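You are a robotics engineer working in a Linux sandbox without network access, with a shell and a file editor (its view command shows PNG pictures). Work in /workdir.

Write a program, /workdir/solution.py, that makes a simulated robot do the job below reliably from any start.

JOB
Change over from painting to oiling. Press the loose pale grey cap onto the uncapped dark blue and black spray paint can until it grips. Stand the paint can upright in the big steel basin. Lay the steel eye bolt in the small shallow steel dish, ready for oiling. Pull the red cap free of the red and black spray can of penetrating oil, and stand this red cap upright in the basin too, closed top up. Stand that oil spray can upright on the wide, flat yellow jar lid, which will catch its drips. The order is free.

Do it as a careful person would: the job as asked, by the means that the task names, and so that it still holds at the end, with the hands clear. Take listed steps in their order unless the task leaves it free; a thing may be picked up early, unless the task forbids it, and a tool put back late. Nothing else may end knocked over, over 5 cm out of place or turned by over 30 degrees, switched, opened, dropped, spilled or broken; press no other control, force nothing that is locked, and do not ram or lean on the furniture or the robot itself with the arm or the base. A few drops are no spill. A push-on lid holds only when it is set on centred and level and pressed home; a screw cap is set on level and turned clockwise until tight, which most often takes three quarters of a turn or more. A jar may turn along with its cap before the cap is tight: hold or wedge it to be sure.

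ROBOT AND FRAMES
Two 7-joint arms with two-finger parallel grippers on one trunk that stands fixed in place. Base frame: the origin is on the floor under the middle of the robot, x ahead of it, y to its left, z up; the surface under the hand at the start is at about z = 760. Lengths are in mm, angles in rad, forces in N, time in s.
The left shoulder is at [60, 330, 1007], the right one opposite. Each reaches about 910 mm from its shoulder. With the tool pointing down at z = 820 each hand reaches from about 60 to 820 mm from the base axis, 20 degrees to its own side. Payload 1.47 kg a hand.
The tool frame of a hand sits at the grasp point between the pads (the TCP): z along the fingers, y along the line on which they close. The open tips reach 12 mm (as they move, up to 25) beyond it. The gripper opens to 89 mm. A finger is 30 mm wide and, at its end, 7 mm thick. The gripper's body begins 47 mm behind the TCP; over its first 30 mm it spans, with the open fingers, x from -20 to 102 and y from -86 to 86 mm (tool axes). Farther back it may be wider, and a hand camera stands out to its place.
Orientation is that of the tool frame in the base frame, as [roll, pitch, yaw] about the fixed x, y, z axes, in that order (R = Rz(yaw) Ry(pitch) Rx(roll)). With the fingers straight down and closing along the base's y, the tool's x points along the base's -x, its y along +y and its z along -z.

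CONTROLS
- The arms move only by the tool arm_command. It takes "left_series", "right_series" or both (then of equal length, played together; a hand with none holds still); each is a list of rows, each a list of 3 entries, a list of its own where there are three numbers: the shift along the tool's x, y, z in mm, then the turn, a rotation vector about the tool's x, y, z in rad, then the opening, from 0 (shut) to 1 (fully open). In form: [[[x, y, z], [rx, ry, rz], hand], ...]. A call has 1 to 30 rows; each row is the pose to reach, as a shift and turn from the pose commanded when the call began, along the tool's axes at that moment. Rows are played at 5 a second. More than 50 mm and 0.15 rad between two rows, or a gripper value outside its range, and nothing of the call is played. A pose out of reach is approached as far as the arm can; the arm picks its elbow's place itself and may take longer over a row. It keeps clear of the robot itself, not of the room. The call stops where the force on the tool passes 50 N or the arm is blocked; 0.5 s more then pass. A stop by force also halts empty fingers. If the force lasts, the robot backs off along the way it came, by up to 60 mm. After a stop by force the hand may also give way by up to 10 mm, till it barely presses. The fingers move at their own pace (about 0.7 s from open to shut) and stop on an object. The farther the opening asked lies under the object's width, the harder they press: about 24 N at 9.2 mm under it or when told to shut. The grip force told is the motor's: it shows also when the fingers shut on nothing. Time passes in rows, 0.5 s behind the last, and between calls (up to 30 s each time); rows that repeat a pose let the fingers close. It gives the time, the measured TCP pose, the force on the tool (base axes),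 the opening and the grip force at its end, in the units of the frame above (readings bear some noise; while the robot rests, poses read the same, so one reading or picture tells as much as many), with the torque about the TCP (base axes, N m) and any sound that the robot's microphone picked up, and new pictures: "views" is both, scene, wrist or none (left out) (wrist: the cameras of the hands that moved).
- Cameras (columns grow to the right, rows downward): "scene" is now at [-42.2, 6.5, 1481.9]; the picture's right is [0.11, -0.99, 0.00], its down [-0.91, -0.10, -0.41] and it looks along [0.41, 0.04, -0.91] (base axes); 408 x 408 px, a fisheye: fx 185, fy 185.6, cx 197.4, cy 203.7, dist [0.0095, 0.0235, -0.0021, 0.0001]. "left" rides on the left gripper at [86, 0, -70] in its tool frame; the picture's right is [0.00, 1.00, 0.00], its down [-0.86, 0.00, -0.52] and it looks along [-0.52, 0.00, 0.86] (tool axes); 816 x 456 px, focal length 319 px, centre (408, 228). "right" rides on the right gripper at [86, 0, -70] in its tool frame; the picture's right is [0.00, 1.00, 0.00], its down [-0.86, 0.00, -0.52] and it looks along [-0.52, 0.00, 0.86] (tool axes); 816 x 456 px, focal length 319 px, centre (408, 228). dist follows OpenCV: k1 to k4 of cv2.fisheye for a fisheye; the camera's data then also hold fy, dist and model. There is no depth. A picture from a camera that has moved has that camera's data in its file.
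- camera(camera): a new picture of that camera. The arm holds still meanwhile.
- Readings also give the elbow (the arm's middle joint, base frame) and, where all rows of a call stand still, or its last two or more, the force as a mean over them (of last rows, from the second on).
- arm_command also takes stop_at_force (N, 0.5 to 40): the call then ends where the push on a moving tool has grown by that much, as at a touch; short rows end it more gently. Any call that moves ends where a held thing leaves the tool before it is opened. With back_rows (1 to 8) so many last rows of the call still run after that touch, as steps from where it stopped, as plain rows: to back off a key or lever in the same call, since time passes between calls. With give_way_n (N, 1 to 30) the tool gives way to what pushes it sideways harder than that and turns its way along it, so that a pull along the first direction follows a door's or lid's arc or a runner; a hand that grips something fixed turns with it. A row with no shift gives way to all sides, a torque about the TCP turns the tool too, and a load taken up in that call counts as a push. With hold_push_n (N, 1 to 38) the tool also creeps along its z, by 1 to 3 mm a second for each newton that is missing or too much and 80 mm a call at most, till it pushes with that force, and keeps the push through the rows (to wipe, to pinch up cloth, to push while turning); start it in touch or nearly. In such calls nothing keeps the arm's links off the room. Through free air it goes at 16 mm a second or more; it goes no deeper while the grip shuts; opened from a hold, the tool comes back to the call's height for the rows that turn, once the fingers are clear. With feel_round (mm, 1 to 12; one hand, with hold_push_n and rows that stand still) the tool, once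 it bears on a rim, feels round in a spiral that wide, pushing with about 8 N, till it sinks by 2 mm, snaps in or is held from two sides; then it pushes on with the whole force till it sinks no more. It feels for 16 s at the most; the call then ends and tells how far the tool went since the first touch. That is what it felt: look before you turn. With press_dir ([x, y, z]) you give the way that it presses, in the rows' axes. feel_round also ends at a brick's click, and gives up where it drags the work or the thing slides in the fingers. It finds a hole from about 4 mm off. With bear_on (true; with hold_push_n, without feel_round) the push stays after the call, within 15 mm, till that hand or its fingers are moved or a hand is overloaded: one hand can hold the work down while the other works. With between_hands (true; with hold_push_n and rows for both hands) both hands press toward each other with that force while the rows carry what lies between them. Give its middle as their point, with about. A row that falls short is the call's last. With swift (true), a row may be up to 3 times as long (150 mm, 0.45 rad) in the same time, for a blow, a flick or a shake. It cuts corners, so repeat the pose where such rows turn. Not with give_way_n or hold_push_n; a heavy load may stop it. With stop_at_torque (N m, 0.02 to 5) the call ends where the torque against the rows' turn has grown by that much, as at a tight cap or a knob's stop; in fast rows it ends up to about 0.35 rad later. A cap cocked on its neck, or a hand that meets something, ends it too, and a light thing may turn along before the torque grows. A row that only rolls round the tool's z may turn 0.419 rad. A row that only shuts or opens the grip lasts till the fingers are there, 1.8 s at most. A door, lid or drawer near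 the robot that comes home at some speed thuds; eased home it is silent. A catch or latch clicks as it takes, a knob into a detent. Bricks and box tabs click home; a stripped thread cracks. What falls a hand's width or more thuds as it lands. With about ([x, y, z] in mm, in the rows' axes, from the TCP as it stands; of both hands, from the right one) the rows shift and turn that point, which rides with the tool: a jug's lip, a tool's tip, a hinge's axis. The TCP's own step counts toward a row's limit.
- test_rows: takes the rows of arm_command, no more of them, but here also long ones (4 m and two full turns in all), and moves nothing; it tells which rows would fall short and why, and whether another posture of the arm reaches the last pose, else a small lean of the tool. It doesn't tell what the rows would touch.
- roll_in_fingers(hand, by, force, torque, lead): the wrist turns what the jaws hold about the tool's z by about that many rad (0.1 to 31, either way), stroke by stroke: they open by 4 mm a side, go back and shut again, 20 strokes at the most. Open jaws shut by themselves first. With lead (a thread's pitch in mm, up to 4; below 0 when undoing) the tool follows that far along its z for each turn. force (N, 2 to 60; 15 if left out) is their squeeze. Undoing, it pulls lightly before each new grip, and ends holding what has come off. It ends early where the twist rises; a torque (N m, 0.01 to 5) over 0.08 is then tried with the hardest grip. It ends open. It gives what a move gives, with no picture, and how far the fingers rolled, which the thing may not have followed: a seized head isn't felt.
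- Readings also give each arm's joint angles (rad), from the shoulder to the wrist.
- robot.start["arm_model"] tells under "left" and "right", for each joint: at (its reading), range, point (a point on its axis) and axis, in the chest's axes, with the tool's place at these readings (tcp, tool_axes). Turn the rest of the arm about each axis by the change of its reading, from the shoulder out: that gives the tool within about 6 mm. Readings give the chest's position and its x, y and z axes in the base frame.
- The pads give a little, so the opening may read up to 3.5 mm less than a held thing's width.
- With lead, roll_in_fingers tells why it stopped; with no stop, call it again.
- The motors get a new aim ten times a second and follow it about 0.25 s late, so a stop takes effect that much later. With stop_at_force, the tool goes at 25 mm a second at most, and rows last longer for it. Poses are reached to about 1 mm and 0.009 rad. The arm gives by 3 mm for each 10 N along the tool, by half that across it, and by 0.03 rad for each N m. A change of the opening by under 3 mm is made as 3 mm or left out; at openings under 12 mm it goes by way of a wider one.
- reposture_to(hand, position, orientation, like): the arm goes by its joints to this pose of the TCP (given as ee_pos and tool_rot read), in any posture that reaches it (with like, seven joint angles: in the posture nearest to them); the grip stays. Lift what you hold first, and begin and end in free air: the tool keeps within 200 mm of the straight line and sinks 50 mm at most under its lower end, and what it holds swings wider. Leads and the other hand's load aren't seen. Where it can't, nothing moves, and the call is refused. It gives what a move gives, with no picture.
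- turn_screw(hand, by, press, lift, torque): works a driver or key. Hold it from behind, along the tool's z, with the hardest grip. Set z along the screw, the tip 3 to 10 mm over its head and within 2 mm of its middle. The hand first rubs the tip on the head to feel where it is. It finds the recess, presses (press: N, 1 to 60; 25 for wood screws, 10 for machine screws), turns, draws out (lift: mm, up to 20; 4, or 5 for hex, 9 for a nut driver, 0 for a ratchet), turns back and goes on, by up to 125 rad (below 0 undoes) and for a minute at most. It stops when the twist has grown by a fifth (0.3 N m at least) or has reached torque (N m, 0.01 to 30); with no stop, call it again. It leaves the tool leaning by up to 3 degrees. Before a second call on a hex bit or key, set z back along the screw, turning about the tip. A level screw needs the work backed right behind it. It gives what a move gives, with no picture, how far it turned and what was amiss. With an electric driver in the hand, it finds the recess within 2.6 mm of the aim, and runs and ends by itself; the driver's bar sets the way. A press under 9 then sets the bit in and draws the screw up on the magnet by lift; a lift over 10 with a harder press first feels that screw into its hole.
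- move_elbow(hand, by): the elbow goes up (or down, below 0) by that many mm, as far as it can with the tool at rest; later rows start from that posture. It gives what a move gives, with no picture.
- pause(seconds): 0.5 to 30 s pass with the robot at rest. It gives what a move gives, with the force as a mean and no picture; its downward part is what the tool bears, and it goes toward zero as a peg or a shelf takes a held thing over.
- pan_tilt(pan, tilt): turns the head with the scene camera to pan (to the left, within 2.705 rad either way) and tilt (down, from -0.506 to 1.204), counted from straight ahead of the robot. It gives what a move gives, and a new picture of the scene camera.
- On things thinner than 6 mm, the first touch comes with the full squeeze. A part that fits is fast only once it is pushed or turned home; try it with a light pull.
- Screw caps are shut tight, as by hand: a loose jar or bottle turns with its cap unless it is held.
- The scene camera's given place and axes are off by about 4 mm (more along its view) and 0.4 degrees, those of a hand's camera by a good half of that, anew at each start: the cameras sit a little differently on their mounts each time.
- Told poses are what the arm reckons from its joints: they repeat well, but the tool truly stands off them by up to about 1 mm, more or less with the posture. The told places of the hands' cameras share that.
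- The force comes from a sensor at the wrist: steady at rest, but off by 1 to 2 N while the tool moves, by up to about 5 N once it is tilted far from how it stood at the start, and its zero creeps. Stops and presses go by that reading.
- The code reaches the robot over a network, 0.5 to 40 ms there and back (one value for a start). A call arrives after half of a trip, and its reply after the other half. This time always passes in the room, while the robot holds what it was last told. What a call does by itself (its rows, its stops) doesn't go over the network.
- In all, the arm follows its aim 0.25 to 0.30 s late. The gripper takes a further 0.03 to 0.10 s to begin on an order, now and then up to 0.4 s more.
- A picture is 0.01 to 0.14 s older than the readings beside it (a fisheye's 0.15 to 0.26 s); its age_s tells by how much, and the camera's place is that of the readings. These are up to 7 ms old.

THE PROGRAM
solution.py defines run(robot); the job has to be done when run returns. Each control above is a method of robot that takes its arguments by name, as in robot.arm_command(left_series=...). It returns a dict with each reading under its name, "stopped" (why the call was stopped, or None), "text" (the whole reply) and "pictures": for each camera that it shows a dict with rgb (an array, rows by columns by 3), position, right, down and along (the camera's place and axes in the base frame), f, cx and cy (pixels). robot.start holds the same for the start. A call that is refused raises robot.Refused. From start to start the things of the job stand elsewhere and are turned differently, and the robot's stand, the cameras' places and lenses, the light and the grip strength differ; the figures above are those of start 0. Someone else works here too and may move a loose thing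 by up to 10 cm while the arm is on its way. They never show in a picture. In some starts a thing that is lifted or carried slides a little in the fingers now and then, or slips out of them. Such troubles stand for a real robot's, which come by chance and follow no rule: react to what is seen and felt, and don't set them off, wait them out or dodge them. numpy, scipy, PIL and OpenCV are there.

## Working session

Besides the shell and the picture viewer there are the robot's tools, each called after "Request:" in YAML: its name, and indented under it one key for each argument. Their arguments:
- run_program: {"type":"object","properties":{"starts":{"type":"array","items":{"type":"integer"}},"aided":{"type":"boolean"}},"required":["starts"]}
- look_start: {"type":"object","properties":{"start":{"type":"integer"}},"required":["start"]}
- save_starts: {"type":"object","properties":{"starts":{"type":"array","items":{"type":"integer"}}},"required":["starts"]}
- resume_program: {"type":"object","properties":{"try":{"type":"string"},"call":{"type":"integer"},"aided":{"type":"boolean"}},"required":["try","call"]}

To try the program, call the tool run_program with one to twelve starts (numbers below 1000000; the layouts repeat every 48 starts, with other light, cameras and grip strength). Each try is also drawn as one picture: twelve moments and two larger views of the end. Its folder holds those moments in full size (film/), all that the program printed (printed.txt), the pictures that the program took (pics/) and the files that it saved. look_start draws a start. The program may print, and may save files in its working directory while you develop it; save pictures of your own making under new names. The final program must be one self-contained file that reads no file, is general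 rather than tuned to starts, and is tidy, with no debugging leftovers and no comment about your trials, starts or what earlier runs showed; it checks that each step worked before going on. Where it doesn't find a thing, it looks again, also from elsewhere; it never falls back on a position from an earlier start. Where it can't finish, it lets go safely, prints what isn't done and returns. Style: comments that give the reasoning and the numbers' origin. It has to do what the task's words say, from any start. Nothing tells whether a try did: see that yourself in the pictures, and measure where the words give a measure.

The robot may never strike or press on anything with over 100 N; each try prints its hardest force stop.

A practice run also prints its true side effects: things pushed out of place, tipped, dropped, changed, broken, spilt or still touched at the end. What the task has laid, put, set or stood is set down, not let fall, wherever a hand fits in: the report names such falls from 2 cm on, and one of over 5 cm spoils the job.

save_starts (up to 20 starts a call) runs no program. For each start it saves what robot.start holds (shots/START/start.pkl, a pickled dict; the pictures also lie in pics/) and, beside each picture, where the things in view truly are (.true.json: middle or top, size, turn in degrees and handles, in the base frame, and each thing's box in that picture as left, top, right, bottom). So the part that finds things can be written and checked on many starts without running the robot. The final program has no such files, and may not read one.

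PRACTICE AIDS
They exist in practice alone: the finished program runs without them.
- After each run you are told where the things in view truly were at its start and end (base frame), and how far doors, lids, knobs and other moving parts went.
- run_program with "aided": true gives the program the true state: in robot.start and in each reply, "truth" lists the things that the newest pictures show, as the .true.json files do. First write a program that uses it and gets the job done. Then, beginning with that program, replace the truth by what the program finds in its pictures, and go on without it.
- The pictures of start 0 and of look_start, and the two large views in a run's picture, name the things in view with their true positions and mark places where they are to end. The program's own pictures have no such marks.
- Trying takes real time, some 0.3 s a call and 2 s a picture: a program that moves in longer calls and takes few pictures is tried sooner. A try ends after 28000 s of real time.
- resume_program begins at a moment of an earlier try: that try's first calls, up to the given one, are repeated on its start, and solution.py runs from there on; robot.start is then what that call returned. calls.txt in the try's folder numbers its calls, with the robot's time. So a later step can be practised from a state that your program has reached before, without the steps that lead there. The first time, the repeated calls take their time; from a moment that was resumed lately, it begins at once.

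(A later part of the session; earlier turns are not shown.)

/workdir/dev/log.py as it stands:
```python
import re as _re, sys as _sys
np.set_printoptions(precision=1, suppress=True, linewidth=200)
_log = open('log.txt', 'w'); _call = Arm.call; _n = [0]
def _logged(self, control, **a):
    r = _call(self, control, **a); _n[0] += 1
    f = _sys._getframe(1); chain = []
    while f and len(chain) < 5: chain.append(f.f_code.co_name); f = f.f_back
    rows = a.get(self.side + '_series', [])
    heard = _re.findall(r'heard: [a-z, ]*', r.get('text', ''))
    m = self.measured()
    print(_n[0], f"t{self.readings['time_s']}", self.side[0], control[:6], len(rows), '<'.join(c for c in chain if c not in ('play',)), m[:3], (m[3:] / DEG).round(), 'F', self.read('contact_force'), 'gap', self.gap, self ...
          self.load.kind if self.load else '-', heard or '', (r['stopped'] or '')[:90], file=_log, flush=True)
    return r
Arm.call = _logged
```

```bash
cd /workdir && wc -l src/*.py dev/build.sh dev/log.py dev/watch.py && cat dev/build.sh && cat src/1_things.py src/2_arm.py
```

```text
  159 src/1_things.py
  244 src/2_arm.py
  315 src/3_sight.py
  121 src/3b_scene.py
  207 src/4_plan.py
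  457 src/5_job.py
    3 dev/build.sh
   16 dev/log.py
   46 dev/watch.py
 1568 total
cd /workdir && cat src/1_things.py src/2_arm.py src/3_sight.py src/3b_scene.py src/4_plan.py src/5_job.py > dev/final.py
if [ "$1" = final ]; then cp dev/final.py solution.py; else cat dev/final.py dev/log.py dev/watch.py $1 > solution.py; fi
python -m pyflakes solution.py 2>/dev/null | head; python -c "import ast;ast.parse(open('/workdir/solution.py').read())"
"""Change over from painting to oiling.

The program keeps a model of where the things of the job are, found by fitting
their known shapes to the pictures of the two hand cameras.  A loop picks the
first part of the job that the model shows as not done, plans it against that
model, and looks again before each grasp and after each release.  So a thing
that was moved, or that slipped from the fingers, is simply found and taken anew.

Lengths are in mm and angles in rad, in the base frame unless said otherwise.
"""
import math
from collections import Counter, namedtuple

import cv2
import numpy as np
from scipy.spatial import ConvexHull, cKDTree
from scipy.spatial.transform import Rotation

BENCH = 760.0  # height of the work surface, from the job's description
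UP = np.array([0.0, 0.0, 1.0])
DEG = math.pi / 180


class Trouble(Exception):
    """A step did not go as planned; the job goes on after a fresh look."""


def bearing(vector):
    vector = np.asarray(vector)
    return np.arctan2(vector[..., 1], vector[..., 0])


def level(angle):
    """The level unit vector(s) with this bearing."""
    return np.stack([np.cos(angle), np.sin(angle), np.zeros_like(angle)], -1)


def wrap(angle):
    return (angle + np.pi) % (2 * np.pi) - np.pi


def apart(a, b):
    """Distance as seen from above."""
    return np.linalg.norm((np.asarray(a)[..., :2] - np.asarray(b)[..., :2]), axis=-1)


def unit(vector):
    return vector / (np.linalg.norm(vector, axis=-1, keepdims=True) + 1e-9)


def square_to(axis):
    """Two unit vectors square to each axis and to each other; the first is level."""
    first = unit(np.cross(axis, UP + [1e-5, 0, 0]))
    return first, np.cross(axis, first)


# ---------------------------------------------------------------------------
# The things.  All sizes were measured on the objects themselves.
# ---------------------------------------------------------------------------

# radius, length: the cylinder that holds the shape.  grip: where along the axis
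# the TCP goes.  floor: the height at which things stand on or in it.  walls: for
# a vessel, (inner radius, height) of its stepped inside.
Shape = namedtuple("Shape", "radius length grip floor walls", defaults=(None, None, None))
SHAPES = {
    # A bare can is held 39 under its nozzle: the palm, 47 behind the TCP, stays
    # off the nozzle and the pads still reach the cylinder below the dome.
    "paint can": Shape(33, 179, 140),
    "oil can": Shape(33, 162, 123),
    # A cap is held so high that the tips, up to 25 under the TCP, end above its rim.
    "capped paint can": Shape(33, 199, 179),
    "capped oil can": Shape(33, 176, 159),
    "grey cap": Shape(33, 51, 31),
    "red cap": Shape(33, 46, 29),
    # The bolt's foot is the middle of its eye; it is held on the shank beside the eye.
    "eye bolt": Shape(16, 69, 36),
    "yellow lid": Shape(56, 16, floor=16),
    "basin": Shape(116, 75, floor=5, walls=((85, 25), (91, 50), (98, 75))),
    "dish": Shape(75, 42, floor=14, walls=((65, 42),)),
}
CAP_OF = {"paint can": "grey cap", "oil can": "red cap"}
BOLT_RADIUS = 4.0  # of the wire of eye and shank


class Thing:
    """A shape somewhere: the middle of its foot and the unit axis from foot to top."""

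    def __init__(self, kind, foot, axis=UP):
        self.kind = kind
        self.shape = SHAPES[kind]
        self.foot = np.array(foot, float)
        self.axis = np.array(axis, float)

    def at(self, height):
        return self.foot + height * self.axis

    @property
    def middle(self):
        return self.at(self.shape.length / 2)

    @property
    def upright(self):
        return self.axis[2] > math.cos(12 * DEG)

    def into_tool(self, pose):
        turn = rotation(pose)
        return Thing(self.kind, (self.foot - pose[:3]) @ turn, self.axis @ turn)

    def out_of_tool(self, pose):
        turn = rotation(pose)
        return Thing(self.kind, pose[:3] + turn @ self.foot, turn @ self.axis)

    def points(self):
        """Points on its surface, close enough together to test for collisions."""
        heights = np.linspace(0, self.shape.length, 2 + int(self.shape.length / 30))
        first, second = square_to(self.axis)
        if self.kind == "eye bolt":
            heights[0] = -self.shape.radius
        radius = BOLT_RADIUS if self.kind == "eye bolt" else self.shape.radius
        angles = np.arange(12)[:, None] * 30 * DEG
        ring = radius * (np.cos(angles) * first + np.sin(angles) * second)
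        return (self.foot + heights[:, None, None] * self.axis + ring).reshape(-1, 3)

    def prisms(self, points):
        """The thing as upright prisms: for each, the points' level distance and its top."""
        radius, length, _, _, walls = self.shape
        if walls:
            out = apart(points, self.foot)
            return [(np.maximum(inner - out, out - radius), self.foot[2] + top)
                    for inner, top in walls]
        if abs(self.axis[2]) > 0.97:
            return [(apart(points, self.middle) - radius,
                     max(self.foot[2], self.at(length)[2]))]
        way = level(bearing(self.axis))
        offset = points - self.middle
        half = np.ptp(self.points() @ way) / 2 + (radius / 2 if self.kind == "eye bolt" else 0)
        beside = np.maximum(abs(offset @ way) - half, abs(offset @ np.cross(UP, way)) - radius)
        return [(beside, self.points()[:, 2].max())]


def clearance(points, things):
    """The least distance between the points (last axis but one) and any of the things."""
    least = np.full(points.shape[:-1], 1e3)
    for thing in things:
        for beside, top in thing.prisms(points):
            gap = np.hypot(np.maximum(beside, 0), np.maximum(points[..., 2] - top, 0))
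            least = np.minimum(least, gap)
    return least.min(-1)


def lift_needed(points, things, margin):
    """How far the points must rise to pass over the bench and the things by the margin."""
    floor = np.full(points.shape[:-1], BENCH)
    for thing in things:
        for beside, top in thing.prisms(points):
            floor = np.where(beside < margin, np.maximum(floor, top), floor)
    return (floor + margin - points[..., 2]).max(-1)


# ---------------------------------------------------------------------------
# The arms.  A pose is [x, y, z, tilt, lean, heading]: at zero angles the fingers
# point down with the camera on the +x side; heading turns the hand about the
# vertical, lean swings the fingers toward the camera's side, tilt swings them
# sideways.  Without tilt the fingers close along a level line.
# ---------------------------------------------------------------------------

FULL_OPENING = 89.0
FULL_SQUEEZE = 12.0  # asked this far under a thing's width, the grip is at its hardest
TRAVEL_HEIGHT = BENCH + 250  # the tips pass 25 over the tallest thing, the capped paint can


def rotation(pose):
    pose = np.asarray(pose, float)
    angles = np.stack([np.pi + pose[..., 3], -pose[..., 4], pose[..., 5]], -1)
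    turns = Rotation.from_euler("xyz", angles.reshape(-1, 3)).as_matrix()
    return turns.reshape(pose.shape[:-1] + (3, 3))


def placed(points, poses):
    """Points of the tool frame in the base frame, for each pose."""
    poses = np.asarray(poses)
    return poses[..., None, :3] + points @ np.swapaxes(rotation(poses), -1, -2)


def shifted(poses, by):
    poses = np.array(poses, float)
    poses[..., :3] += by
    return poses


def backed(poses, distance):
    """The poses drawn back along the fingers."""
    return shifted(poses, -distance * rotation(poses)[..., 2])


def between(waypoints, step, turn=0.13):
    """Poses along the waypoints, at most a step and a turn apart, without the first."""
    poses = []
    for a, b in zip(waypoints[:-1], waypoints[1:]):
        count = max(np.linalg.norm(b[:3] - a[:3]) / step, abs(b[3:] - a[3:]).sum() / turn)
        poses += list(np.linspace(a, b, math.ceil(count) + 1)[1:])
    return np.array(poses or [waypoints[-1]])


def tip_reach(gap):
    """How far the tips stand beyond the TCP (measured by touching the bench)."""
    return np.interp(gap, [25, 45, 66, 89], [25.0, 23.6, 19.6, 12.3])


def box(xs, ys, zs):
    return np.stack(np.meshgrid(xs, ys, zs), -1).reshape(-1, 3).astype(float)


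def hand_points(gap):
    """The hand's outline in the tool frame, measured with the other hand's camera."""
    tip, half = tip_reach(gap), gap / 2
    knuckle = np.interp(gap, [30, 66, 89], [66, 80, 86]), np.interp(gap, [30, 89], [-48, -70])
    side = np.vstack([
        box([-15, 15], [half, half + 7], [tip]),
        box([-15, 15], [half + 13], [tip - 12, tip - 30, tip - 48]),
        box([0], [knuckle[0]], [knuckle[1]]),
        box([0], [(knuckle[0] + half + 13) / 2], [(knuckle[1] + tip - 48) / 2]),
        box([-25, 25], [17, 52], [-47]),
        box([-36, 36], [20, 48], [-85, -120, -150]),
        box([-58], [18], [-84, -122]),
        box([-33, 33], [22], [-185]),
        box([0], [45], [-185]),
        np.array([[98, 14, -69], [111, 14, -87], [75, 14, -83], [88, 14, -101], [60, 5, -111]]),
    ])
    return np.vstack([side, side * [1, -1, 1]])


class Chain:
    """One arm's kinematics, from the model that the robot gives; works on many poses at once."""

    LIMIT_MARGIN = 0.12  # kept from each joint's stops
    LEAST_BEND = 0.8  # the elbow is straight at 0.4, where the arm no longer follows well

    def __init__(self, start, side):
        model, chest = start["arm_model"][side], np.array(start["chest position"])
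        self.at = np.array(model["at"])
        self.points, self.axes = np.array(model["point"]) + chest, unit(np.array(model["axis"]))
        self.tcp, self.tool = np.array(model["tcp"]) + chest, np.array(model["tool_axes"]).T
        self.low, self.high = np.array(model["range"]).T + [[self.LIMIT_MARGIN], [-self.LIMIT_MARGIN]]
        self.low[3] = self.LEAST_BEND
        self.shoulder = self.points[0]
        self.sense = self.axes[0, 2]  # the two arms count their rolling joints opposite ways

    def forward(self, joints):
        turn, shift = np.tile(np.eye(3), (len(joints), 1, 1)), np.zeros((len(joints), 3))
        points, axes = [], []
        for point, axis, angle in zip(self.points, self.axes, (joints - self.at).T):
            points.append(turn @ point + shift)
            axes.append(turn @ axis)
            turn = turn @ Rotation.from_rotvec(angle[:, None] * axis).as_matrix()
            shift = points[-1] - turn @ point
        return turn @ self.tcp + shift, turn @ self.tool, np.stack(points, 1), np.stack(axes, 1)

    def outward(self, places):
        return bearing(np.asarray(places)[..., :3] - self.shoulder)

    def solve(self, poses, wrist_up=False, slack=1.2):
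        """Joint angles for the poses, elbow up, and whether each pose is reached within the slack.

        With wrist_up the forearm is rolled so that the wrist rides above a level hand.
        """
        poses = np.atleast_2d(poses)
        outward = self.outward(poses)
        joints = np.tile([0, 0.3, 0, 1.9, 0, 0, 0], (len(poses), 1))
        joints[:, 0] = self.sense * outward
        joints[:, 5] = 0.9 - poses[:, 4] * np.cos(poses[:, 5] - outward)
        joints[:, 6] = self.sense * (outward - poses[:, 5])
        if wrist_up:
            joints[:, [1, 4, 5, 6]] = 0.6, 1.7, 1.3, -2.6
        joints = np.clip(joints, self.low, self.high)
        wanted = rotation(poses)
        for _ in range(30):  # damped least squares; 300 mm count as much as one radian
            tcp, tool, points, axes = self.forward(joints)
            twist = Rotation.from_matrix(wanted @ np.swapaxes(tool, 1, 2)).as_rotvec()
            error = np.hstack([(poses[:, :3] - tcp) / 300, twist])
            reached = np.linalg.norm(error, axis=1) < slack / 300
            if reached.all():
                break
            rates = np.concatenate([np.cross(axes, tcp[:, None] - points) / 300, axes], 2)
            normal = np.swapaxes(rates, 1, 2) @ rates + 0.003 * np.eye(6)
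            step = (rates @ np.linalg.solve(normal, error[..., None]))[..., 0]
            step /= np.maximum(1, abs(step).max(1, keepdims=True) / 0.35)
            joints = np.clip(joints + step, self.low, self.high)
        return joints, reached

    def wrist_points(self, joints):
        """The underside of the wrist and the forearm, which are about 50 in radius."""
        points = self.forward(joints)[2]
        elbow, wrist, flange = points[:, 3], points[:, 4], points[:, 6]
        spine = np.stack([wrist + (flange - wrist) / 2, wrist, wrist + (elbow - wrist) / 4], 1)
        skin = 50 * unit(np.vstack([box([-1, 0, 1], [-1, 0, 1], [-1]), box([-1, 1], [-1, 1], [0])]))
        return (spine[:, :, None] + skin).reshape(len(joints), -1, 3)


class Arm:
    """One arm: moves it by absolute poses and keeps track of what it holds."""

    def __init__(self, robot, side, readings):
        self.robot, self.side, self.readings = robot, side, readings
        self.chain = Chain(robot.start, side)
        self.pose = np.zeros(6)  # the commanded pose, from which a call's rows count
        self.pose = self.measured()
        self.opening = FULL_OPENING
        self.load = None  # the held Thing, in the tool frame
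        self.sign = math.copysign(1, self.chain.shoulder[1])  # of y on its own side
        # Parked high and so far to its own side that the other hand may cross over.
        self.home = np.array([420, self.sign * 520, BENCH + 380, 0, 30 * DEG, 0])
        self.parked = False

    def read(self, name):
        return np.array(self.readings[f"{self.side}_{name}"], float)

    @property
    def gap(self):
        return float(self.read("finger_gap"))

    def measured(self):
        roll, pitch, yaw = self.read("tool_rot")
        heading = self.pose[5] + wrap(yaw - self.pose[5])
        return np.r_[self.read("ee_pos"), wrap(roll - np.pi), -pitch, heading]

    def call(self, control, **arguments):
        try:
            reply = getattr(self.robot, control)(**arguments)
        except self.robot.Refused as refusal:
            raise Trouble(f"the {self.side} arm refused {control}: {refusal}") from None
        self.readings.update(reply)
        return reply

    def play(self, poses, **options):
        """Runs through the poses, one a row.  Returns the last reply."""
        heard = ""
        for first in range(0, len(poses), 22):  # 22 rows turn by less than half a turn
            rows = poses[first:first + 22]
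            base = rotation(self.pose)
            shifts = (rows[:, :3] - self.pose[:3]) @ base
            turns = Rotation.from_matrix(base.T @ rotation(rows)).as_rotvec()
            series = [[shift.tolist(), turn.tolist(), self.opening / FULL_OPENING]
                      for shift, turn in zip(shifts, turns)]
            reply = self.call("arm_command", **{f"{self.side}_series": series}, **options)
            self.parked = False
            heard += reply["text"]
            self.pose = self.measured() if reply["stopped"] else rows[-1].copy()
            if self.load and self.gap < self.opening + 3:
                kind, self.load = self.load.kind, None
                raise Dropped(kind, self)
            if reply["stopped"]:
                break
        return Outcome(reply["stopped"], heard)

    def move(self, *waypoints, within=3.0):
        """Moves through free air, more slowly with a load, and checks that it got there."""
        for _ in range(3):
            outcome = self.play(between([self.pose, *waypoints], 18 if self.load else 40))
            if outcome.stopped:
                raise Trouble(f"the {self.side} arm was stopped: {outcome.stopped}")
            miss = self.measured() - self.pose
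            if np.linalg.norm(miss[:3]) < within and abs(miss[3:]).max() < 0.025:
                return
            self.pose, waypoints = self.measured(), waypoints[-1:]
        if np.linalg.norm(miss[:3]) > 4 or abs(miss[3:]).max() > 0.04:
            raise Trouble(f"the {self.side} arm fell short of its aim")

    def feel(self, pose, force, step=2.0):
        """Creeps toward the pose; tells whether a touch of this force ended the way."""
        return bool(self.play(between([self.pose, pose], step), stop_at_force=force).stopped)

    def set_opening(self, opening):
        self.opening = float(np.clip(opening, 0, FULL_OPENING))
        self.play(self.pose[None])

    def reposture(self, pose, wrist_up=False):
        """Goes to a pose in free air by the joints, into a known posture."""
        joints, _ = self.chain.solve(pose, wrist_up)
        reply = self.call("reposture_to", hand=self.side, position=pose[:3].tolist(),
                          orientation=[wrap(np.pi + pose[3]), -pose[4], wrap(pose[5])],
                          like=joints[0].tolist())
        self.pose = pose.copy()
        self.parked = False
        if reply["stopped"] or np.linalg.norm(self.measured()[:3] - pose[:3]) > 5:
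            self.pose = self.measured()
            raise Trouble(f"the {self.side} arm did not reach its posture")

    def points(self):
        """The hand and its load, in the tool frame."""
        hand = hand_points(self.gap)
        return np.vstack([hand, self.load.points()]) if self.load else hand


Outcome = namedtuple("Outcome", "stopped text")


class Dropped(Trouble):
    def __init__(self, kind, arm):
        super().__init__(f"the {kind} slipped from the fingers")
        self.kind, self.arm = kind, arm
```

```bash
cd /workdir && cat src/3_sight.py src/3b_scene.py
```

```text
# ---------------------------------------------------------------------------
# Sight.  Every thing is a body of revolution (the bolt is two), so it shows as
# rings and two side lines.  A guess at its place is scored by how well edges
# run along these in the picture, and by the colours that lie between them.
# ---------------------------------------------------------------------------

# rings: (radius, height, slope); slope is the angle by which the surface that
# must face the camera is turned up from the wall's.  wall: (radius, from, to).
# patches: up to two of (colour, rings that have it).  mouth: a vessel's (radius, height).
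Looks = namedtuple("Looks", "rings wall patches mouth", defaults=(None,))


def can_looks(colour, seam):
    """The foot and the label's two edges, then seam, dome, cup and nozzle."""
    rings = [(32.5, 1, 0), (32.5, 14, 0), (32, seam - 4, 0), (31.5, seam - 2, 55), (25.2, seam + 9, 50),
             (16, seam + 16.5, 70), (13, seam + 17, 80), (8, seam + 27.5, 80)]
    band = [(32.5, seam - depth, 0) for depth in (8, 11, 14)]
    dome = [(22, seam + 12, 60), (4, seam + 31, 90)]
    return Looks(rings, (32.5, 2, seam), [(colour, band), ("steel", dome)])


def cap_looks(colour, rim, top):
    skin = [(10, top, 90), (24, top, 90), (33, (rim + top) / 2, 0)]
    return Looks([(33, rim, 0), (31.6, top - 4, 90)], (32.7, rim + 2, top - 4), [(colour, skin)])


def capped_looks(can, cap):
    return Looks(can.rings[:3] + cap.rings, (32.6, 2, cap.wall[2]), can.patches[:1] + cap.patches)


LOOKS = {
    "paint can": can_looks("blue", 147),
    "oil can": can_looks("red", 130),
    "capped paint can": capped_looks(can_looks("blue", 147), cap_looks("pale", 147, 199)),
    "capped oil can": capped_looks(can_looks("red", 130), cap_looks("red", 130, 176)),
    "grey cap": cap_looks("pale", 0, 51),
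    "red cap": cap_looks("red", 0, 46),
    "yellow lid": Looks([(55.5, 1, 0), (55, 15, 90)], None, [("yellow", [(40, 16, 90), (50, 16, 90)])]),
    "basin": Looks([(115.3, 75, 90), (106, 74, 90), (84, 9, 90)], None,
                   [("pale", [(40, 4, 90), (70, 4, 90)])], (106, 74)),
    "dish": Looks([(74, 42, 90), (70, 42, 90), (62, 15, 90)], None,
                  [("pale", [(25, 14, 90), (48, 14, 90)])], (72, 42)),
    "eye": Looks([(16, 0, 90), (8.5, 0, 90)], None, [("bright", [(12.2, 2, 90)])]),
    "shank": Looks([], (3.6, 18, 69), [("bright", [(0, height, 180) for height in range(20, 69, 8)])]),
}


def ramp(value, low, high):
    return np.clip((value - low) / (high - low), 0, 1)


def blur(image, sigma):
    return cv2.GaussianBlur(image, (0, 0), sigma)


def edge_field(rgb):
    """For each pixel, how clear an edge is (0 to 1) and twice the angle of its normal, as a vector.

    Edges count against the strongest one near by, so exposure does not matter,
    and with the doubled angle the speckles of the bench add up to nothing.
    """
    lab = blur(cv2.cvtColor(rgb, cv2.COLOR_RGB2LAB).astype(np.float32), 1.0)
    across, down = cv2.Sobel(lab, -1, 1, 0) / 8, cv2.Sobel(lab, -1, 0, 1) / 8
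    xx, yy, xy = (across ** 2).sum(2), (down ** 2).sum(2), (across * down).sum(2)
    strongest = cv2.dilate(xx + yy, np.ones((3, 3))) + GRAIN ** 2
    return np.dstack([xx - yy, 2 * xy]) / strongest[..., None]


GRAIN = 2.0


def colour_fields(rgb):
    """For each colour name, how much each pixel is of it (0 to 1); hues are in degrees."""
    hue, saturation, value = cv2.split(cv2.cvtColor(blur(rgb.astype(np.float32), 1.0), cv2.COLOR_RGB2HSV))

    def tinted(middle, half):
        return ramp(abs((hue - middle + 180) % 360 - 180), half + 8, half) * ramp(saturation, 0.3, 0.45)

    around = np.minimum(cv2.medianBlur(value.astype(np.uint8), 61), 1.1 * np.median(value)) + 5.0
    neutral = ramp(saturation, 0.35, 0.22)
    rough = np.sqrt(blur((value - blur(value, 2.0)) ** 2, 2.0)) / (value + 10)
    return {"red": tinted(358, 10), "yellow": tinted(48, 10), "blue": tinted(220, 14),
            "pale": neutral * ramp(rough, 0.04, 0.02) * ramp(value / np.median(value), 0.7, 1.1),
            "steel": neutral * ramp(value / np.median(value), 0.9, 1.3),
            "bright": neutral * ramp(value / around, 1.1, 1.6)}


class View:
    """One picture of a hand camera."""

    def __init__(self, picture, blinds):
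        """blinds: sets of points, the convex outline of each hiding what lies behind it."""
        self.place = np.array(picture["position"], float)
        self.axes = np.array([picture["right"], picture["down"], picture["along"]], float)
        self.focal, self.centre = picture["f"], np.array([picture["cx"], picture["cy"]])
        self.edges = {0: edge_field(picture["rgb"])}
        self.colours = colour_fields(picture["rgb"])
        self.blinds = blinds
        self.hide([])

    def project(self, points):
        """Pixel and depth of points given from the camera's place."""
        local = points @ self.axes.T.astype(points.dtype)
        depth = np.maximum(local[..., 2], 1)
        return local[..., :2] / depth[..., None] * self.focal + self.centre.astype(points.dtype), depth

    def hide(self, blinds):
        """Sets for each pixel how far one can see; nowhere at the picture's border."""
        self.sight = np.full(self.edges[0].shape[:2], 1e4, np.float32)
        outlines = [self.project(points - self.place) for points in self.blinds + blinds]
        for pixels, depth in sorted(outlines, key=lambda outline: -outline[1].mean()):
            if (depth > 10).sum() > 2:
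                hull = cv2.convexHull(pixels[depth > 10].round().astype(np.int32))
                cv2.fillConvexPoly(self.sight, hull, depth.mean())
                cv2.polylines(self.sight, [hull], True, depth.mean(), 7)
        self.sight[[0, 1, -2, -1]] = self.sight[:, [0, 1, -2, -1]] = 0

    def index(self, pixels):
        rows, columns = self.sight.shape
        return (np.clip(pixels[..., 1] + 0.5, 0, rows - 1).astype(np.int32) * columns
                + np.clip(pixels[..., 0] + 0.5, 0, columns - 1).astype(np.int32))

    def evidence(self, name, feet, axes, step):
        """For each guess the sums [edge, points seen, points due], then [colour, points seen] twice.

        step is the spacing of the guesses: edges are smeared so that none falls between two.
        """
        looks = LOOKS[name]
        feet = (feet - self.place).astype(np.float32)
        axes = np.broadcast_to(axes, feet.shape).astype(np.float32)
        # In a frame turned toward the camera, the camera is `out` from the axis and `up` along it.
        up = -(feet * axes).sum(-1, keepdims=True)
        toward = -feet - up * axes
        out = np.linalg.norm(toward, axis=-1, keepdims=True) + 1e-3
        frame = np.stack([toward / out, np.cross(axes, toward / out), axes], 1)

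        def sample(radius, height, slope, angle):
            """Surface points, their pixels, how squarely they face the camera, and which are in sight."""
            cos, sin = np.cos(angle), np.sin(angle)
            local = np.stack(np.broadcast_arrays(radius * cos, radius * sin, height), -1)
            points = feet[:, None] + local.astype(np.float32) @ frame
            facing = (np.cos(slope) * (out * cos - radius) + np.sin(slope) * (up - height)) / np.hypot(out, up - height)
            facing = np.where(slope > 3, 1, facing)
            if looks.mouth:  # what lies inside shows only through the mouth
                part = (looks.mouth[1] - height) / (up - height)
                x, y = radius * cos * (1 - part) + out * part, radius * sin * (1 - part)
                facing *= (height >= looks.mouth[1]) | (np.hypot(x, y) < looks.mouth[0] - 2)
            pixels, depth = self.project(points)
            index = self.index(pixels)
            return points, pixels, index, facing, (facing > 0) & (depth < self.sight.ravel()[index])

        sums = np.zeros((len(feet), 7), np.float32)
        spread = max(step, 1.2) * self.focal / np.median(np.hypot(out, up - looks.patches[-1][1][0][1])) / 2
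        smear = int(2 ** round(math.log2(spread))) if spread > 1 else 0
        if smear not in self.edges:
            self.edges[smear] = blur(self.edges[0], smear) * math.hypot(1, smear / 1.2)
        field = self.edges[smear].reshape(-1, 2)
        spacing = 4.0 if step < 2 else 9.0
        lines = []
        if looks.rings:
            radius, height, slope, angle = round_points(looks.rings, spacing)
            tangent = np.stack([-np.sin(angle), np.cos(angle), 0 * angle], -1).astype(np.float32) @ frame
            lines.append((sample(radius, height, slope, angle), tangent))
        if looks.wall:
            radius, low, high = looks.wall
            height = np.repeat(np.arange(low, high, spacing * min(1, radius / 10)), 2)
            angle = np.arccos(np.minimum(radius / out, 1)) * np.resize([1, -1], len(height))
            lines.append((sample(radius, height, np.where(out > radius, np.pi, 0), angle), axes[:, None]))
        for (points, pixels, index, facing, seen), tangent in lines:
            run = self.project(points + tangent)[0] - pixels
            length = np.linalg.norm(run, axis=-1) + 1e-6
            # A line that runs toward the camera is short in the picture and counts for less.
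            weight = np.minimum(1, length * np.linalg.norm(points, axis=-1) / self.focal) * spacing / 4
            x, y = run[..., 0] / length, run[..., 1] / length
            edge = field[index]
            agree = edge[..., 0] * (y * y - x * x) - edge[..., 1] * 2 * x * y
            sums[:, :3] += np.stack([(agree * weight * seen).sum(1), (weight * seen).sum(1),
                                     (weight * (facing > 0)).sum(1)], 1)
        for column, (colour, rings) in zip((3, 5), looks.patches):
            _, _, index, facing, seen = sample(*round_points(rings, 20.0))
            weight = seen * ramp(facing, 0.2, 0.5)  # at a grazing angle paint mirrors the room
            sums[:, column] = (self.colours[colour].ravel()[index] * weight).sum(1)
            sums[:, column + 1] = weight.sum(1)
        return sums


def round_points(rings, spacing):
    """Radius, height, slope and angle of points round the rings; large rings get them more thinly."""
    rows = []
    for radius, height, slope in rings:
        count = max(1, round(2 * np.pi * math.sqrt(radius * 33) / spacing))
        rows += [(radius, height, slope * DEG, 2 * np.pi * i / count) for i in range(count)]
    return np.array(rows, np.float32).T


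def hand_blinds(pose, gap):
    """Each finger, from its tip back to its knuckle."""
    tip, half = tip_reach(gap), gap / 2
    finger = np.vstack([box([-15, 15], [half + 1, half + 7], [tip]),
                        box([-15, 15], [half + 1, half + 14], [tip - 12, tip - 60])])
    link = np.vstack([box([-15, 18], [half + 4, half + 22], [tip - 45]), box([-15, 18], [half, half + 48], [-60])])
    return [placed(part * [1, side, 1], pose) for part in (finger, link) for side in (1, -1)]


def thing_blinds(thing):
    """A vessel hides things only with its wall, which is taken in twelve staves."""
    if thing.shape.walls:
        rim = thing.shape.radius * level(np.arange(13) * 30 * DEG)
        wall = thing.foot + np.stack([0.75 * rim, 0.95 * rim + thing.shape.length * UP], 1)
        return [wall[i:i + 2].reshape(-1, 3) for i in range(12)]
    return [thing.points()] if thing.shape.radius == 33 else []


def arm_blinds(arm):
    """The hand, its load, and the wrist and forearm, which are about 50 in radius."""
    joints = arm.chain.forward(arm.read("joint angles")[None])[2][0]
    ball = 55 * unit(box([-1, 0, 1], [-1, 0, 1], [-1, 0, 1]))
    links = [np.vstack([joints[a] + ball, joints[b] + ball]) for a, b in ((3, 4), (4, 6))]
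    return links + [placed(arm.points(), arm.measured())]


def appraise(views, kind, feet, axes, step):
    """For each guess its score (0 to 1), and the part of its outline that the views show."""
    if kind == "eye bolt":  # any bright line passes for a shank, so the weaker part decides
        eye, shank = appraise(views, "eye", feet, UP, step), appraise(views, "shank", feet, axes, step)
        return 0.8 * np.minimum(eye[0], shank[0]) + 0.1 * (eye[0] + shank[0]), (eye[1] + shank[1]) / 2
    sums = sum(view.evidence(kind, feet, axes, step) for view in views)
    edge, seen, due = sums.T[:3]
    # A few points agree by chance, so each mean begins with some points that say little.
    tints = ramp((sums[:, 3::2] + 1.2) / (sums[:, 4::2] + 2), -0.1, 0.7)[:, :len(LOOKS[kind].patches)]
    return edge / (seen + 8) * tints.prod(1), seen / (due + 1e-3)


def settle(view, thing, step=4.0):
    """Climbs to the best score near a thing's place, in ever finer steps; one that lies may also turn."""
    if appraise([view], thing.kind, thing.foot[None], thing.axis, step)[1][0] < 0.2:
        return Sighting(thing, 0.0, 0.0)
    span = [0, -1, 1, -2, 2]  # in this order a tie leaves the thing where it is
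    grid = box(span, span, span if abs(thing.axis[2]) < 0.5 else [0])
    half, best = thing.shape.length / 2, np.zeros(3)
    while step > 0.4:
        for _ in range(3):
            guesses = best + step * grid
            axes = Rotation.from_rotvec(guesses * UP / thing.shape.length).apply(thing.axis)
            feet = thing.middle + guesses * [1, 1, 0] - half * axes
            scores, covers = appraise([view], thing.kind, feet, axes, step)
            index = np.argmax(scores)
            best = guesses[index]
            if abs(grid[index]).max() < 2:
                break
        step /= 2
    return Sighting(Thing(thing.kind, feet[index], axes[index]), scores[index], covers[index])


Sighting = namedtuple("Sighting", "thing score cover")
ENOUGH_COVER = 0.5


# Straight edges of a fully open finger, as pairs of ends in the tool frame: its
# tip, the tip and the far side of its pad, and two stretches of its back.
FINGER_EDGES = np.array([[[15.0, 51.0, 10.1], [15.0, 45.3, 10.0]],
                         [[11.5, 43.9, 10.6], [-12.5, 43.9, 10.6]],
                         [[-15.0, 43.9, 8.0], [-14.9, 43.9, -24.7]],
                         [[15.0, 51.4, 9.3], [15.0, 51.3, -6.5]],
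                         [[15.0, 51.9, -7.6], [15.0, 52.2, -29.0]]])


def mount_error(view, edges, pose):
    """How far the camera sits off its told place, in its own axes, from where the fingers show."""
    ends = placed(np.vstack([FINGER_EDGES, FINGER_EDGES * [1, -1, 1]]), pose) - view.place
    points = np.linspace(ends[:, 0], ends[:, 1], 12)
    x, y = unit(np.diff(view.project(ends)[0], axis=1)[:, 0]).T
    normal = np.stack([y * y - x * x, -2 * x * y], 1)
    best = np.zeros(3)
    for step, reach in (1.2, 9), (0.3, 4):
        guesses = best + step * box(*[np.arange(-reach, reach + 1)] * 3)
        pixels = view.project(points - (guesses @ view.axes)[:, None, None])[0]
        found = blur(edges, 1.5 * step).reshape(-1, 2)[view.index(pixels)]
        best = guesses[np.argmax((found * normal).sum((1, 2, 3)))]
    return best


def peaks(places, scores, count, spacing):
    """Indices of the best scores whose places are at least the spacing apart."""
    scores, found = scores.copy(), []
    while len(found) < count and scores.max() > 0:
        found.append(np.argmax(scores))
        scores[apart(places, places[found[-1]]) < spacing] = 0
    return found


def hunt(views, kind, places, axes, step):
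    """The best sighting of a kind with its middle over one of the places and one of the axes."""
    def scan(kind, feet, axes):
        scores, covers = np.hstack([appraise(views, kind, feet[i:i + 2000], axes[i:i + 2000], step)
                                    for i in range(0, len(feet), 2000)])
        return scores * (covers * len(views) > 0.4)

    best = Sighting(None, 0.0, 0.0)
    if kind == "eye bolt" and len(places):  # the eye looks the same from all sides, so it is sought first
        places = places[peaks(places, scan("eye", places, np.tile(UP, (len(places), 1))), 30, 12)]
    if not len(places):
        return best
    feet, axes = np.repeat(places, len(axes), 0), np.tile(axes, (len(places), 1))
    if kind != "eye bolt":
        feet = feet - axes * [1, 1, 0] * SHAPES[kind].length / 2
    for i in peaks(feet, scan(kind, feet, axes), 6, 25):
        # Each camera is a little off in its own way, so each view is fitted alone.
        fits = [settle(view, Thing(kind, feet[i], axes[i]), step / 2) for view in views]
        fits = [fit for fit in fits if fit.cover > ENOUGH_COVER]
        if fits and np.mean([fit.score for fit in fits]) > best.score:
            best = max(fits, key=lambda fit: fit.score)._replace(score=np.mean([fit.score for fit in fits]))
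    return best


# ---------------------------------------------------------------------------
# The scene: where the things are, as far as the pictures have shown
# ---------------------------------------------------------------------------

# In the order of the search: what others stand on or in comes first, then what hides most.
NAMES = ("basin", "dish", "yellow lid", "oil can", "paint can", "red cap", "grey cap", "eye bolt")
# A thing in plain view scores 0.35 to 0.8, tools and floor that resemble one up to 0.33, bare bench 0.1.
FOUND, KEPT = 0.34, 0.2
NEAR = 130.0  # someone else moves a thing by 100 at the most


def name_of(kind):
    return kind.removeprefix("capped ")


class Scene:
    def __init__(self, arms):
        self.arms = arms
        self.things = {}  # by name; a held thing is its arm's load instead
        self.lost = set()  # not where `things` has them; they count as obstacles there till found
        self.seen = set()  # in the last picture
        self.ground = []  # places that are known to be bench, since a thing stood there
        self.finger_edges = {arm.side: [] for arm in arms}
        self.mount = {arm.side: np.zeros(3) for arm in arms}

    def known(self, but=None):
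        return {name: thing for name, thing in self.things.items() if name not in self.lost and name != but}

    def missing(self):
        present = [*self.known().values(), *(arm.load for arm in self.arms if arm.load)]
        kinds = {thing.kind for thing in present}
        due = [name for name in NAMES if name not in CAP_OF.values()] + [CAP_OF[k] for k in CAP_OF if k in kinds]
        return [name for name in NAMES if name in due and name not in map(name_of, kinds)]

    def put(self, thing):
        name = name_of(thing.kind)
        self.things[name] = thing
        self.lost.discard(name)
        if name != thing.kind:
            self.things.pop(CAP_OF[name], None)
        return name

    def look(self, arm):
        """Takes a picture and brings everything that it shows up to date.  Returns the view."""
        picture = arm.call("camera", camera=arm.side)["pictures"][arm.side]
        pose = arm.measured()
        other, = (other for other in self.arms if other is not arm)
        view = View(picture, hand_blinds(pose, arm.gap) + arm_blinds(other))
        # The open fingers stay put in the picture while the rest changes, so a few pictures add up.
        edges = self.finger_edges[arm.side]
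        if len(edges) < 5 and arm.gap > FULL_OPENING - 1:
            edges.append(view.edges[0])
            self.mount[arm.side] = mount_error(view, sum(edges), pose)
        view.place += self.mount[arm.side] @ view.axes
        if arm.load:
            view.blinds.append(arm.load.out_of_tool(pose).points())
        self.seen = {name for name in NAMES if name in self.things and self.follow(view, name)}
        return view

    def follow(self, view, name):
        """Fits a thing at its last place, or else near by.  Tells whether the view shows it."""
        old = self.things[name]
        self.hide([view], name)
        fit = settle(view, old)
        if fit.cover < 0.3:
            return False
        if fit.score < FOUND:
            near = self.find([view], name, old.middle, NEAR)
            fit = near if near.score > max(FOUND, 1.3 * fit.score) else fit
        if fit.score < KEPT:
            if fit.cover > 0.6:
                self.lost.add(name)
            return False
        # A ray is off by up to 0.012 rad.  Where it runs flat that is much along
        # the bench, and only a shift of twice as much is taken for true.
        ray = old.middle - view.place
        slack, way = 0.012 * (ray @ ray) / max(-ray[2], 1), level(bearing(ray))
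        shift = (fit.thing.foot - old.foot) @ way
        if slack > 7 and abs(shift) < 2 * slack:
            fit.thing.foot -= shift * way
        self.put(fit.thing)
        return True

    def hide(self, views, name):
        blinds = [blind for thing in self.known(but=name).values() for blind in thing_blinds(thing)]
        for view in views:
            view.hide(blinds)

    def places(self, name, around, radius, step):
        """A grid of the places where a thing could stand: on the bench, the lid or a vessel's floor."""
        span = np.arange(-radius, radius, step)
        grid = box(around[0] + span, around[1] + span, [BENCH])
        grid = grid[(apart(grid, around) < radius) & (grid[:, 0] > 100)]
        shape = SHAPES[name]
        for other in self.known(but=name).values():
            distance = apart(grid, other.middle)
            if other.shape.floor and not shape.floor:
                grid[distance < other.shape.radius, 2] = BENCH + other.shape.floor
            elif bool(other.shape.floor) == bool(shape.floor) and other.kind != "eye bolt":
                grid = grid[distance > other.shape.radius + shape.radius - 15]
        return grid

    def find(self, views, name, around, radius):
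        """The best sighting of a thing within the radius, in any of its states."""
        self.hide(views, name)
        if name == "eye bolt":
            places = self.places(name, around, radius, 4.0) + BOLT_RADIUS * UP
            return hunt(views, name, places, level(np.arange(36) * 10 * DEG), 4.0)
        places = self.places(name, around, radius, 8.0)
        found = [hunt(views, kind, places, UP[None], 8.0) for kind in SHAPES if name_of(kind) == name]
        return max(found, key=lambda sighting: sighting.score)

    def search(self, views):
        """Seeks what is missing all over the area within the hands' reach."""
        for name in NAMES:
            if name in self.missing():
                best = self.find(views, name, [300, 100], 750)
                if best.score > FOUND:
                    self.put(best.thing)
```

```bash
cd /workdir && cat src/4_plan.py
```

```text
# ---------------------------------------------------------------------------
# Planning: grasps, places to set down, and ways between them
# ---------------------------------------------------------------------------

HEADINGS = np.arange(-180, 180, 15) * DEG
LEANS = np.array([20, 10, 30, 0, 40, 50, -20]) * DEG  # best first: 20 gives view and reach
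STAND_OFF = 95.0  # from this far back the camera has the thing in the middle of its picture
CLOSE_BY = 60.0  # from this far back the tips are still clear of a can's nozzle
LEAST_ROOM = 5.0  # twice the error of a place seen from close by
GOOD_ROOM = 25.0
CARRY_MARGIN = 28.0  # also covers a load that slides down in the fingers, by up to 20
MOST_ACROSS = 270.0  # any farther over the middle and a hand would near the parked one
ROOM_COST = 0.08  # per mm under GOOD_ROOM, against 1 for each radian of wrist turn

# A place for a load: its foot, the angle of its axis from the vertical, and an extra cost.
Spot = namedtuple("Spot", "foot slope cost", defaults=(0.0, 0.0))


def grasp_opening(thing):
    """The bolt is taken with narrow jaws, as the tips then no longer advance while shutting."""
    return 26.0 if thing.kind == "eye bolt" else FULL_OPENING


def held_width(thing):
    return 2 * (BOLT_RADIUS if thing.kind == "eye bolt" else thing.shape.radius)


def grasps(thing):
    """Groups of grasp poses, the best group first; in a group the thing sits alike in the hand."""
    place = thing.at(thing.shape.grip)
    if thing.kind != "eye bolt":
        return [np.array([[*place, 0, lean, heading] for heading in HEADINGS]) for lean in LEANS]
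    # A small lean or tilt only serves to reach a far bolt; the tips must still get low enough.
    groups = []
    for tilt, lean in np.array([(0, 0), (0, 12), (0, -12), (8, 0), (-8, 0),
                                (8, 12), (-8, 12), (8, -12), (-8, -12)]) * DEG:
        for heading in bearing(thing.axis), bearing(-thing.axis):
            pose = np.array([0, 0, 0, tilt, lean, heading])
            tips = placed(hand_points(grasp_opening(thing)), pose)
            pose[:3] = place - tip_reach(0) * rotation(pose)[:, 2]
            pose[2] = place[2] - BOLT_RADIUS + 1 - tips[:, 2].min()
            groups.append(pose[None])
    return groups


def unwound(arm, poses):
    """The poses with headings within half a turn of outward, as the wrist can take them."""
    poses = np.array(poses)
    outward = arm.chain.outward(poses)
    poses[..., 5] = outward + wrap(poses[..., 5] - outward)
    return poses


def room(arm, poses, points, things, wrist_up=False):
    """The clearance of hand and wrist at each pose; below zero where it cannot be taken."""
    flat = poses.reshape(-1, 6)
    joints, reached = arm.chain.solve(flat, wrist_up)
    hand, wrist = placed(points, flat), arm.chain.wrist_points(joints)
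    reached &= (hand[..., 2].min(1) > BENCH - 3) & (wrist[..., 2].min(1) > BENCH + 30)
    least = np.minimum(clearance(hand, things), clearance(wrist, things))
    return np.where(reached, least, -1).reshape(poses.shape[:-1])


def price(arm, poses, rooms):
    twist = abs(poses[:, 5] - arm.chain.outward(poses))
    across = np.maximum(0, -arm.sign * poses[:, 1])
    cost = twist + ROOM_COST * np.maximum(0, GOOD_ROOM - rooms) + (across / 150) ** 2
    return np.where((rooms >= LEAST_ROOM) & (across < MOST_ACROSS), cost, np.inf)


def raised(arm, pose):
    """A pose over this one at which the hand clears everything, drawn in as far as reach needs."""
    hanging = pose[2] - placed(arm.points(), pose)[:, 2].min()
    high = shifted(pose, UP * max(0, TRAVEL_HEIGHT - 25 + hanging - pose[2]))
    tries = shifted(np.tile(high, (12, 1)), np.arange(12)[:, None] * -20 * level(arm.chain.outward(pose)))
    return tries[np.argmax(arm.chain.solve(tries)[1])]


def grasp_rooms(arm, poses, opening, things):
    """The clearance at the grasps, on the way in along the fingers, and above that."""
    off = backed(poses, STAND_OFF)
    way = np.stack([poses, backed(poses, STAND_OFF / 2), off], 1)
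    points = hand_points(opening)
    over = clearance(placed(points, shifted(off, 60 * UP)), things)
    return np.minimum(room(arm, way, points, things).min(1), over)


def best_placement(arm, load, spots, things, near=None):
    """The cheapest pose that sets the load on one of the spots, and its cost."""
    poses, extra = [], []
    headings = HEADINGS if near is None else np.r_[near[5], HEADINGS]
    for spot in spots:
        lean = math.atan2(load.axis[0], -load.axis[2]) - spot.slope
        for heading in headings:
            pose = np.array([0, 0, 0, 0, wrap(lean), heading])
            if load.kind == "eye bolt":
                pose[3:5] = (arm.pose if near is None else near)[3:5]
                held = load.out_of_tool(pose)
                pose[:3] = spot.foot - held.at((held.shape.length - held.shape.radius) / 2)
            else:
                pose[:3] = spot.foot - load.out_of_tool(pose).foot
            poses.append(pose)
            extra.append(spot.cost)
    poses = unwound(arm, np.reshape(poses, (-1, 6)))
    if not len(poses):
        return None, np.inf
    points = hand_points(grasp_opening(load))
    body = placed(load.points(), poses)
    over = shifted(poses, np.maximum(0, lift_needed(body, things, CARRY_MARGIN))[:, None] * UP)
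    way = np.stack([poses, over, backed(poses, STAND_OFF)], 1)
    rooms = room(arm, way, points, things).min(1)
    # What the load stands on is not in its way, so only things reaching above its foot count.
    body[..., 2] = np.maximum(body[..., 2], body[..., 2].min(1, keepdims=True) + 12)
    fits = clearance(body, [thing for thing in things if CAP_OF.get(thing.kind) != load.kind])
    costs = price(arm, poses, np.minimum(rooms, np.where(fits > 8, 1e3, fits))) + extra
    if near is not None:
        costs += 0.6 * abs(poses[:, 5] - near[5]) + apart(poses, near) / 150
    return poses[np.argmin(costs)], costs.min()


Pick = namedtuple("Pick", "cost arm group index")


def best_pick(arms, thing, spots, things):
    """The best grasp from which the same hand can also set the thing on one of the spots."""
    best = Pick(np.inf, None, None, None)
    for group, candidates in enumerate(grasps(thing)):
        if best.cost < 1 + 0.3 * group:
            break
        for arm in arms:
            poses = unwound(arm, candidates)
            costs = price(arm, poses, grasp_rooms(arm, poses, grasp_opening(thing), things))
            index = np.argmin(costs)
            cost = costs[index] + 0.3 * group + apart(thing.foot, arm.chain.shoulder) / 1000
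            if cost < best.cost:
                load = thing.into_tool(poses[index])
                cost += best_placement(arm, load, spots, things, poses[index])[1]
                best = min(best, Pick(cost, arm, group, index), key=lambda pick: pick.cost)
    return best if best.arm else None


def carry_path(arm, end, things, inland):
    """A way for the load to the end's place that stays as low as it can.

    A low load does little harm should it slip, so a way round a tall thing is
    preferred to one over it.  The way ends above the end, or at it if that is high enough.
    """
    start, points = arm.pose, arm.points()
    aside = np.cross(UP, level(bearing(end[:3] - start[:3])))
    vias = [start + (end - start) / 2]
    if apart(start, end) > 60:
        vias += [shifted(start + (end - start) * part, aside * swerve)
                 for swerve in (70, -70, 140, -140, 220, -220) for part in (0.25, 0.5, 0.75)]
    ways = []
    for via in vias[:1] + [via for via in vias[1:] if inland(via) > 20]:
        poses = np.vstack([start, between([start, via, end], 15)])
        along = np.r_[0, np.cumsum(apart(poses[1:], poses[:-1]))]
        cloud = placed(points, poses)
        floor = poses[:, 2] + lift_needed(cloud, [], CARRY_MARGIN)
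        need = poses[:, 2] + lift_needed(cloud, things, CARRY_MARGIN)
        need[-1] = max(need[-1], end[2])
        # Rise in good time: flat for a step either side of an obstacle, then down at two in one.
        fall = 2 * np.maximum(0, abs(along[:, None] - along) - 16)
        poses[:, 2] = (need - fall).max(1)
        ways.append((along[-1] + np.trapezoid(poses[:, 2] - floor, along) / 25, poses))
    for _, poses in sorted(ways, key=lambda way: way[0]):
        if arm.chain.solve(poses, slack=15)[1].all():  # in passing, the elbow may open a little more
            return poses
    raise Trouble(f"no way to carry the {arm.load.kind}")


SideHold = namedtuple("SideHold", "cost hold pull")
HOLD_HEIGHT = 85.0  # the pads lie on the can's body, well under the other hand's tips
HOLD_LEAN = 78 * DEG  # any steeper and the holding hand's camera would hang over the cap
PULL = 50.0  # the cap's rim, 130 up the can, must rise over the nozzle at 162


def hold_pose(can, heading):
    """The TCP stops 4 short of the axis, which keeps the palm well off the can."""
    return backed([*can.at(HOLD_HEIGHT), 0, HOLD_LEAN, heading], 4)


def plan_uncapping(left, right, can, things):
    """Poses at which the left hand holds the can from the side and the right pulls its cap."""
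    holds = np.array([hold_pose(can, heading) for heading in np.arange(-105, -44, 10) * DEG])
    off = backed(holds, STAND_OFF + 25)
    high = off.copy()
    high[:, 2] = left.home[2]
    way = np.stack([holds, off, (off + high) / 2, high], 1)
    hold_rooms = room(left, way, hand_points(FULL_OPENING), things, wrist_up=True).min(1)
    best = SideHold(np.inf, None, None)
    for hold, hold_room in zip(holds, hold_rooms):
        if hold_room < GOOD_ROOM:
            continue
        # Facing the holding hand, the pulling hand has its fingers to either side of it.
        pulls = unwound(right, [[*can.at(can.shape.grip), 0, lean * DEG, hold[5] + np.pi + turn * DEG]
                                for lean in (10, 20, 30) for turn in (-40, -20, 0)])
        holder = cKDTree(placed(hand_points(FULL_OPENING), hold))
        rooms = np.minimum(grasp_rooms(right, pulls, FULL_OPENING, things),
                           room(right, shifted(pulls, PULL * UP), hand_points(FULL_OPENING), things))
        hands_apart = holder.query(placed(hand_points(FULL_OPENING), pulls))[0].min(1)
        costs = price(right, pulls, np.where(hands_apart > GOOD_ROOM, rooms, -1))
        costs += abs(hold[5] + 75 * DEG) + abs(wrap(pulls[:, 5] - hold[5] - np.pi)) * 1.5
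        best = min(best, SideHold(costs.min(), hold, pulls[np.argmin(costs)]), key=lambda plan: plan.cost)
    return best if best.hold is not None else None
```

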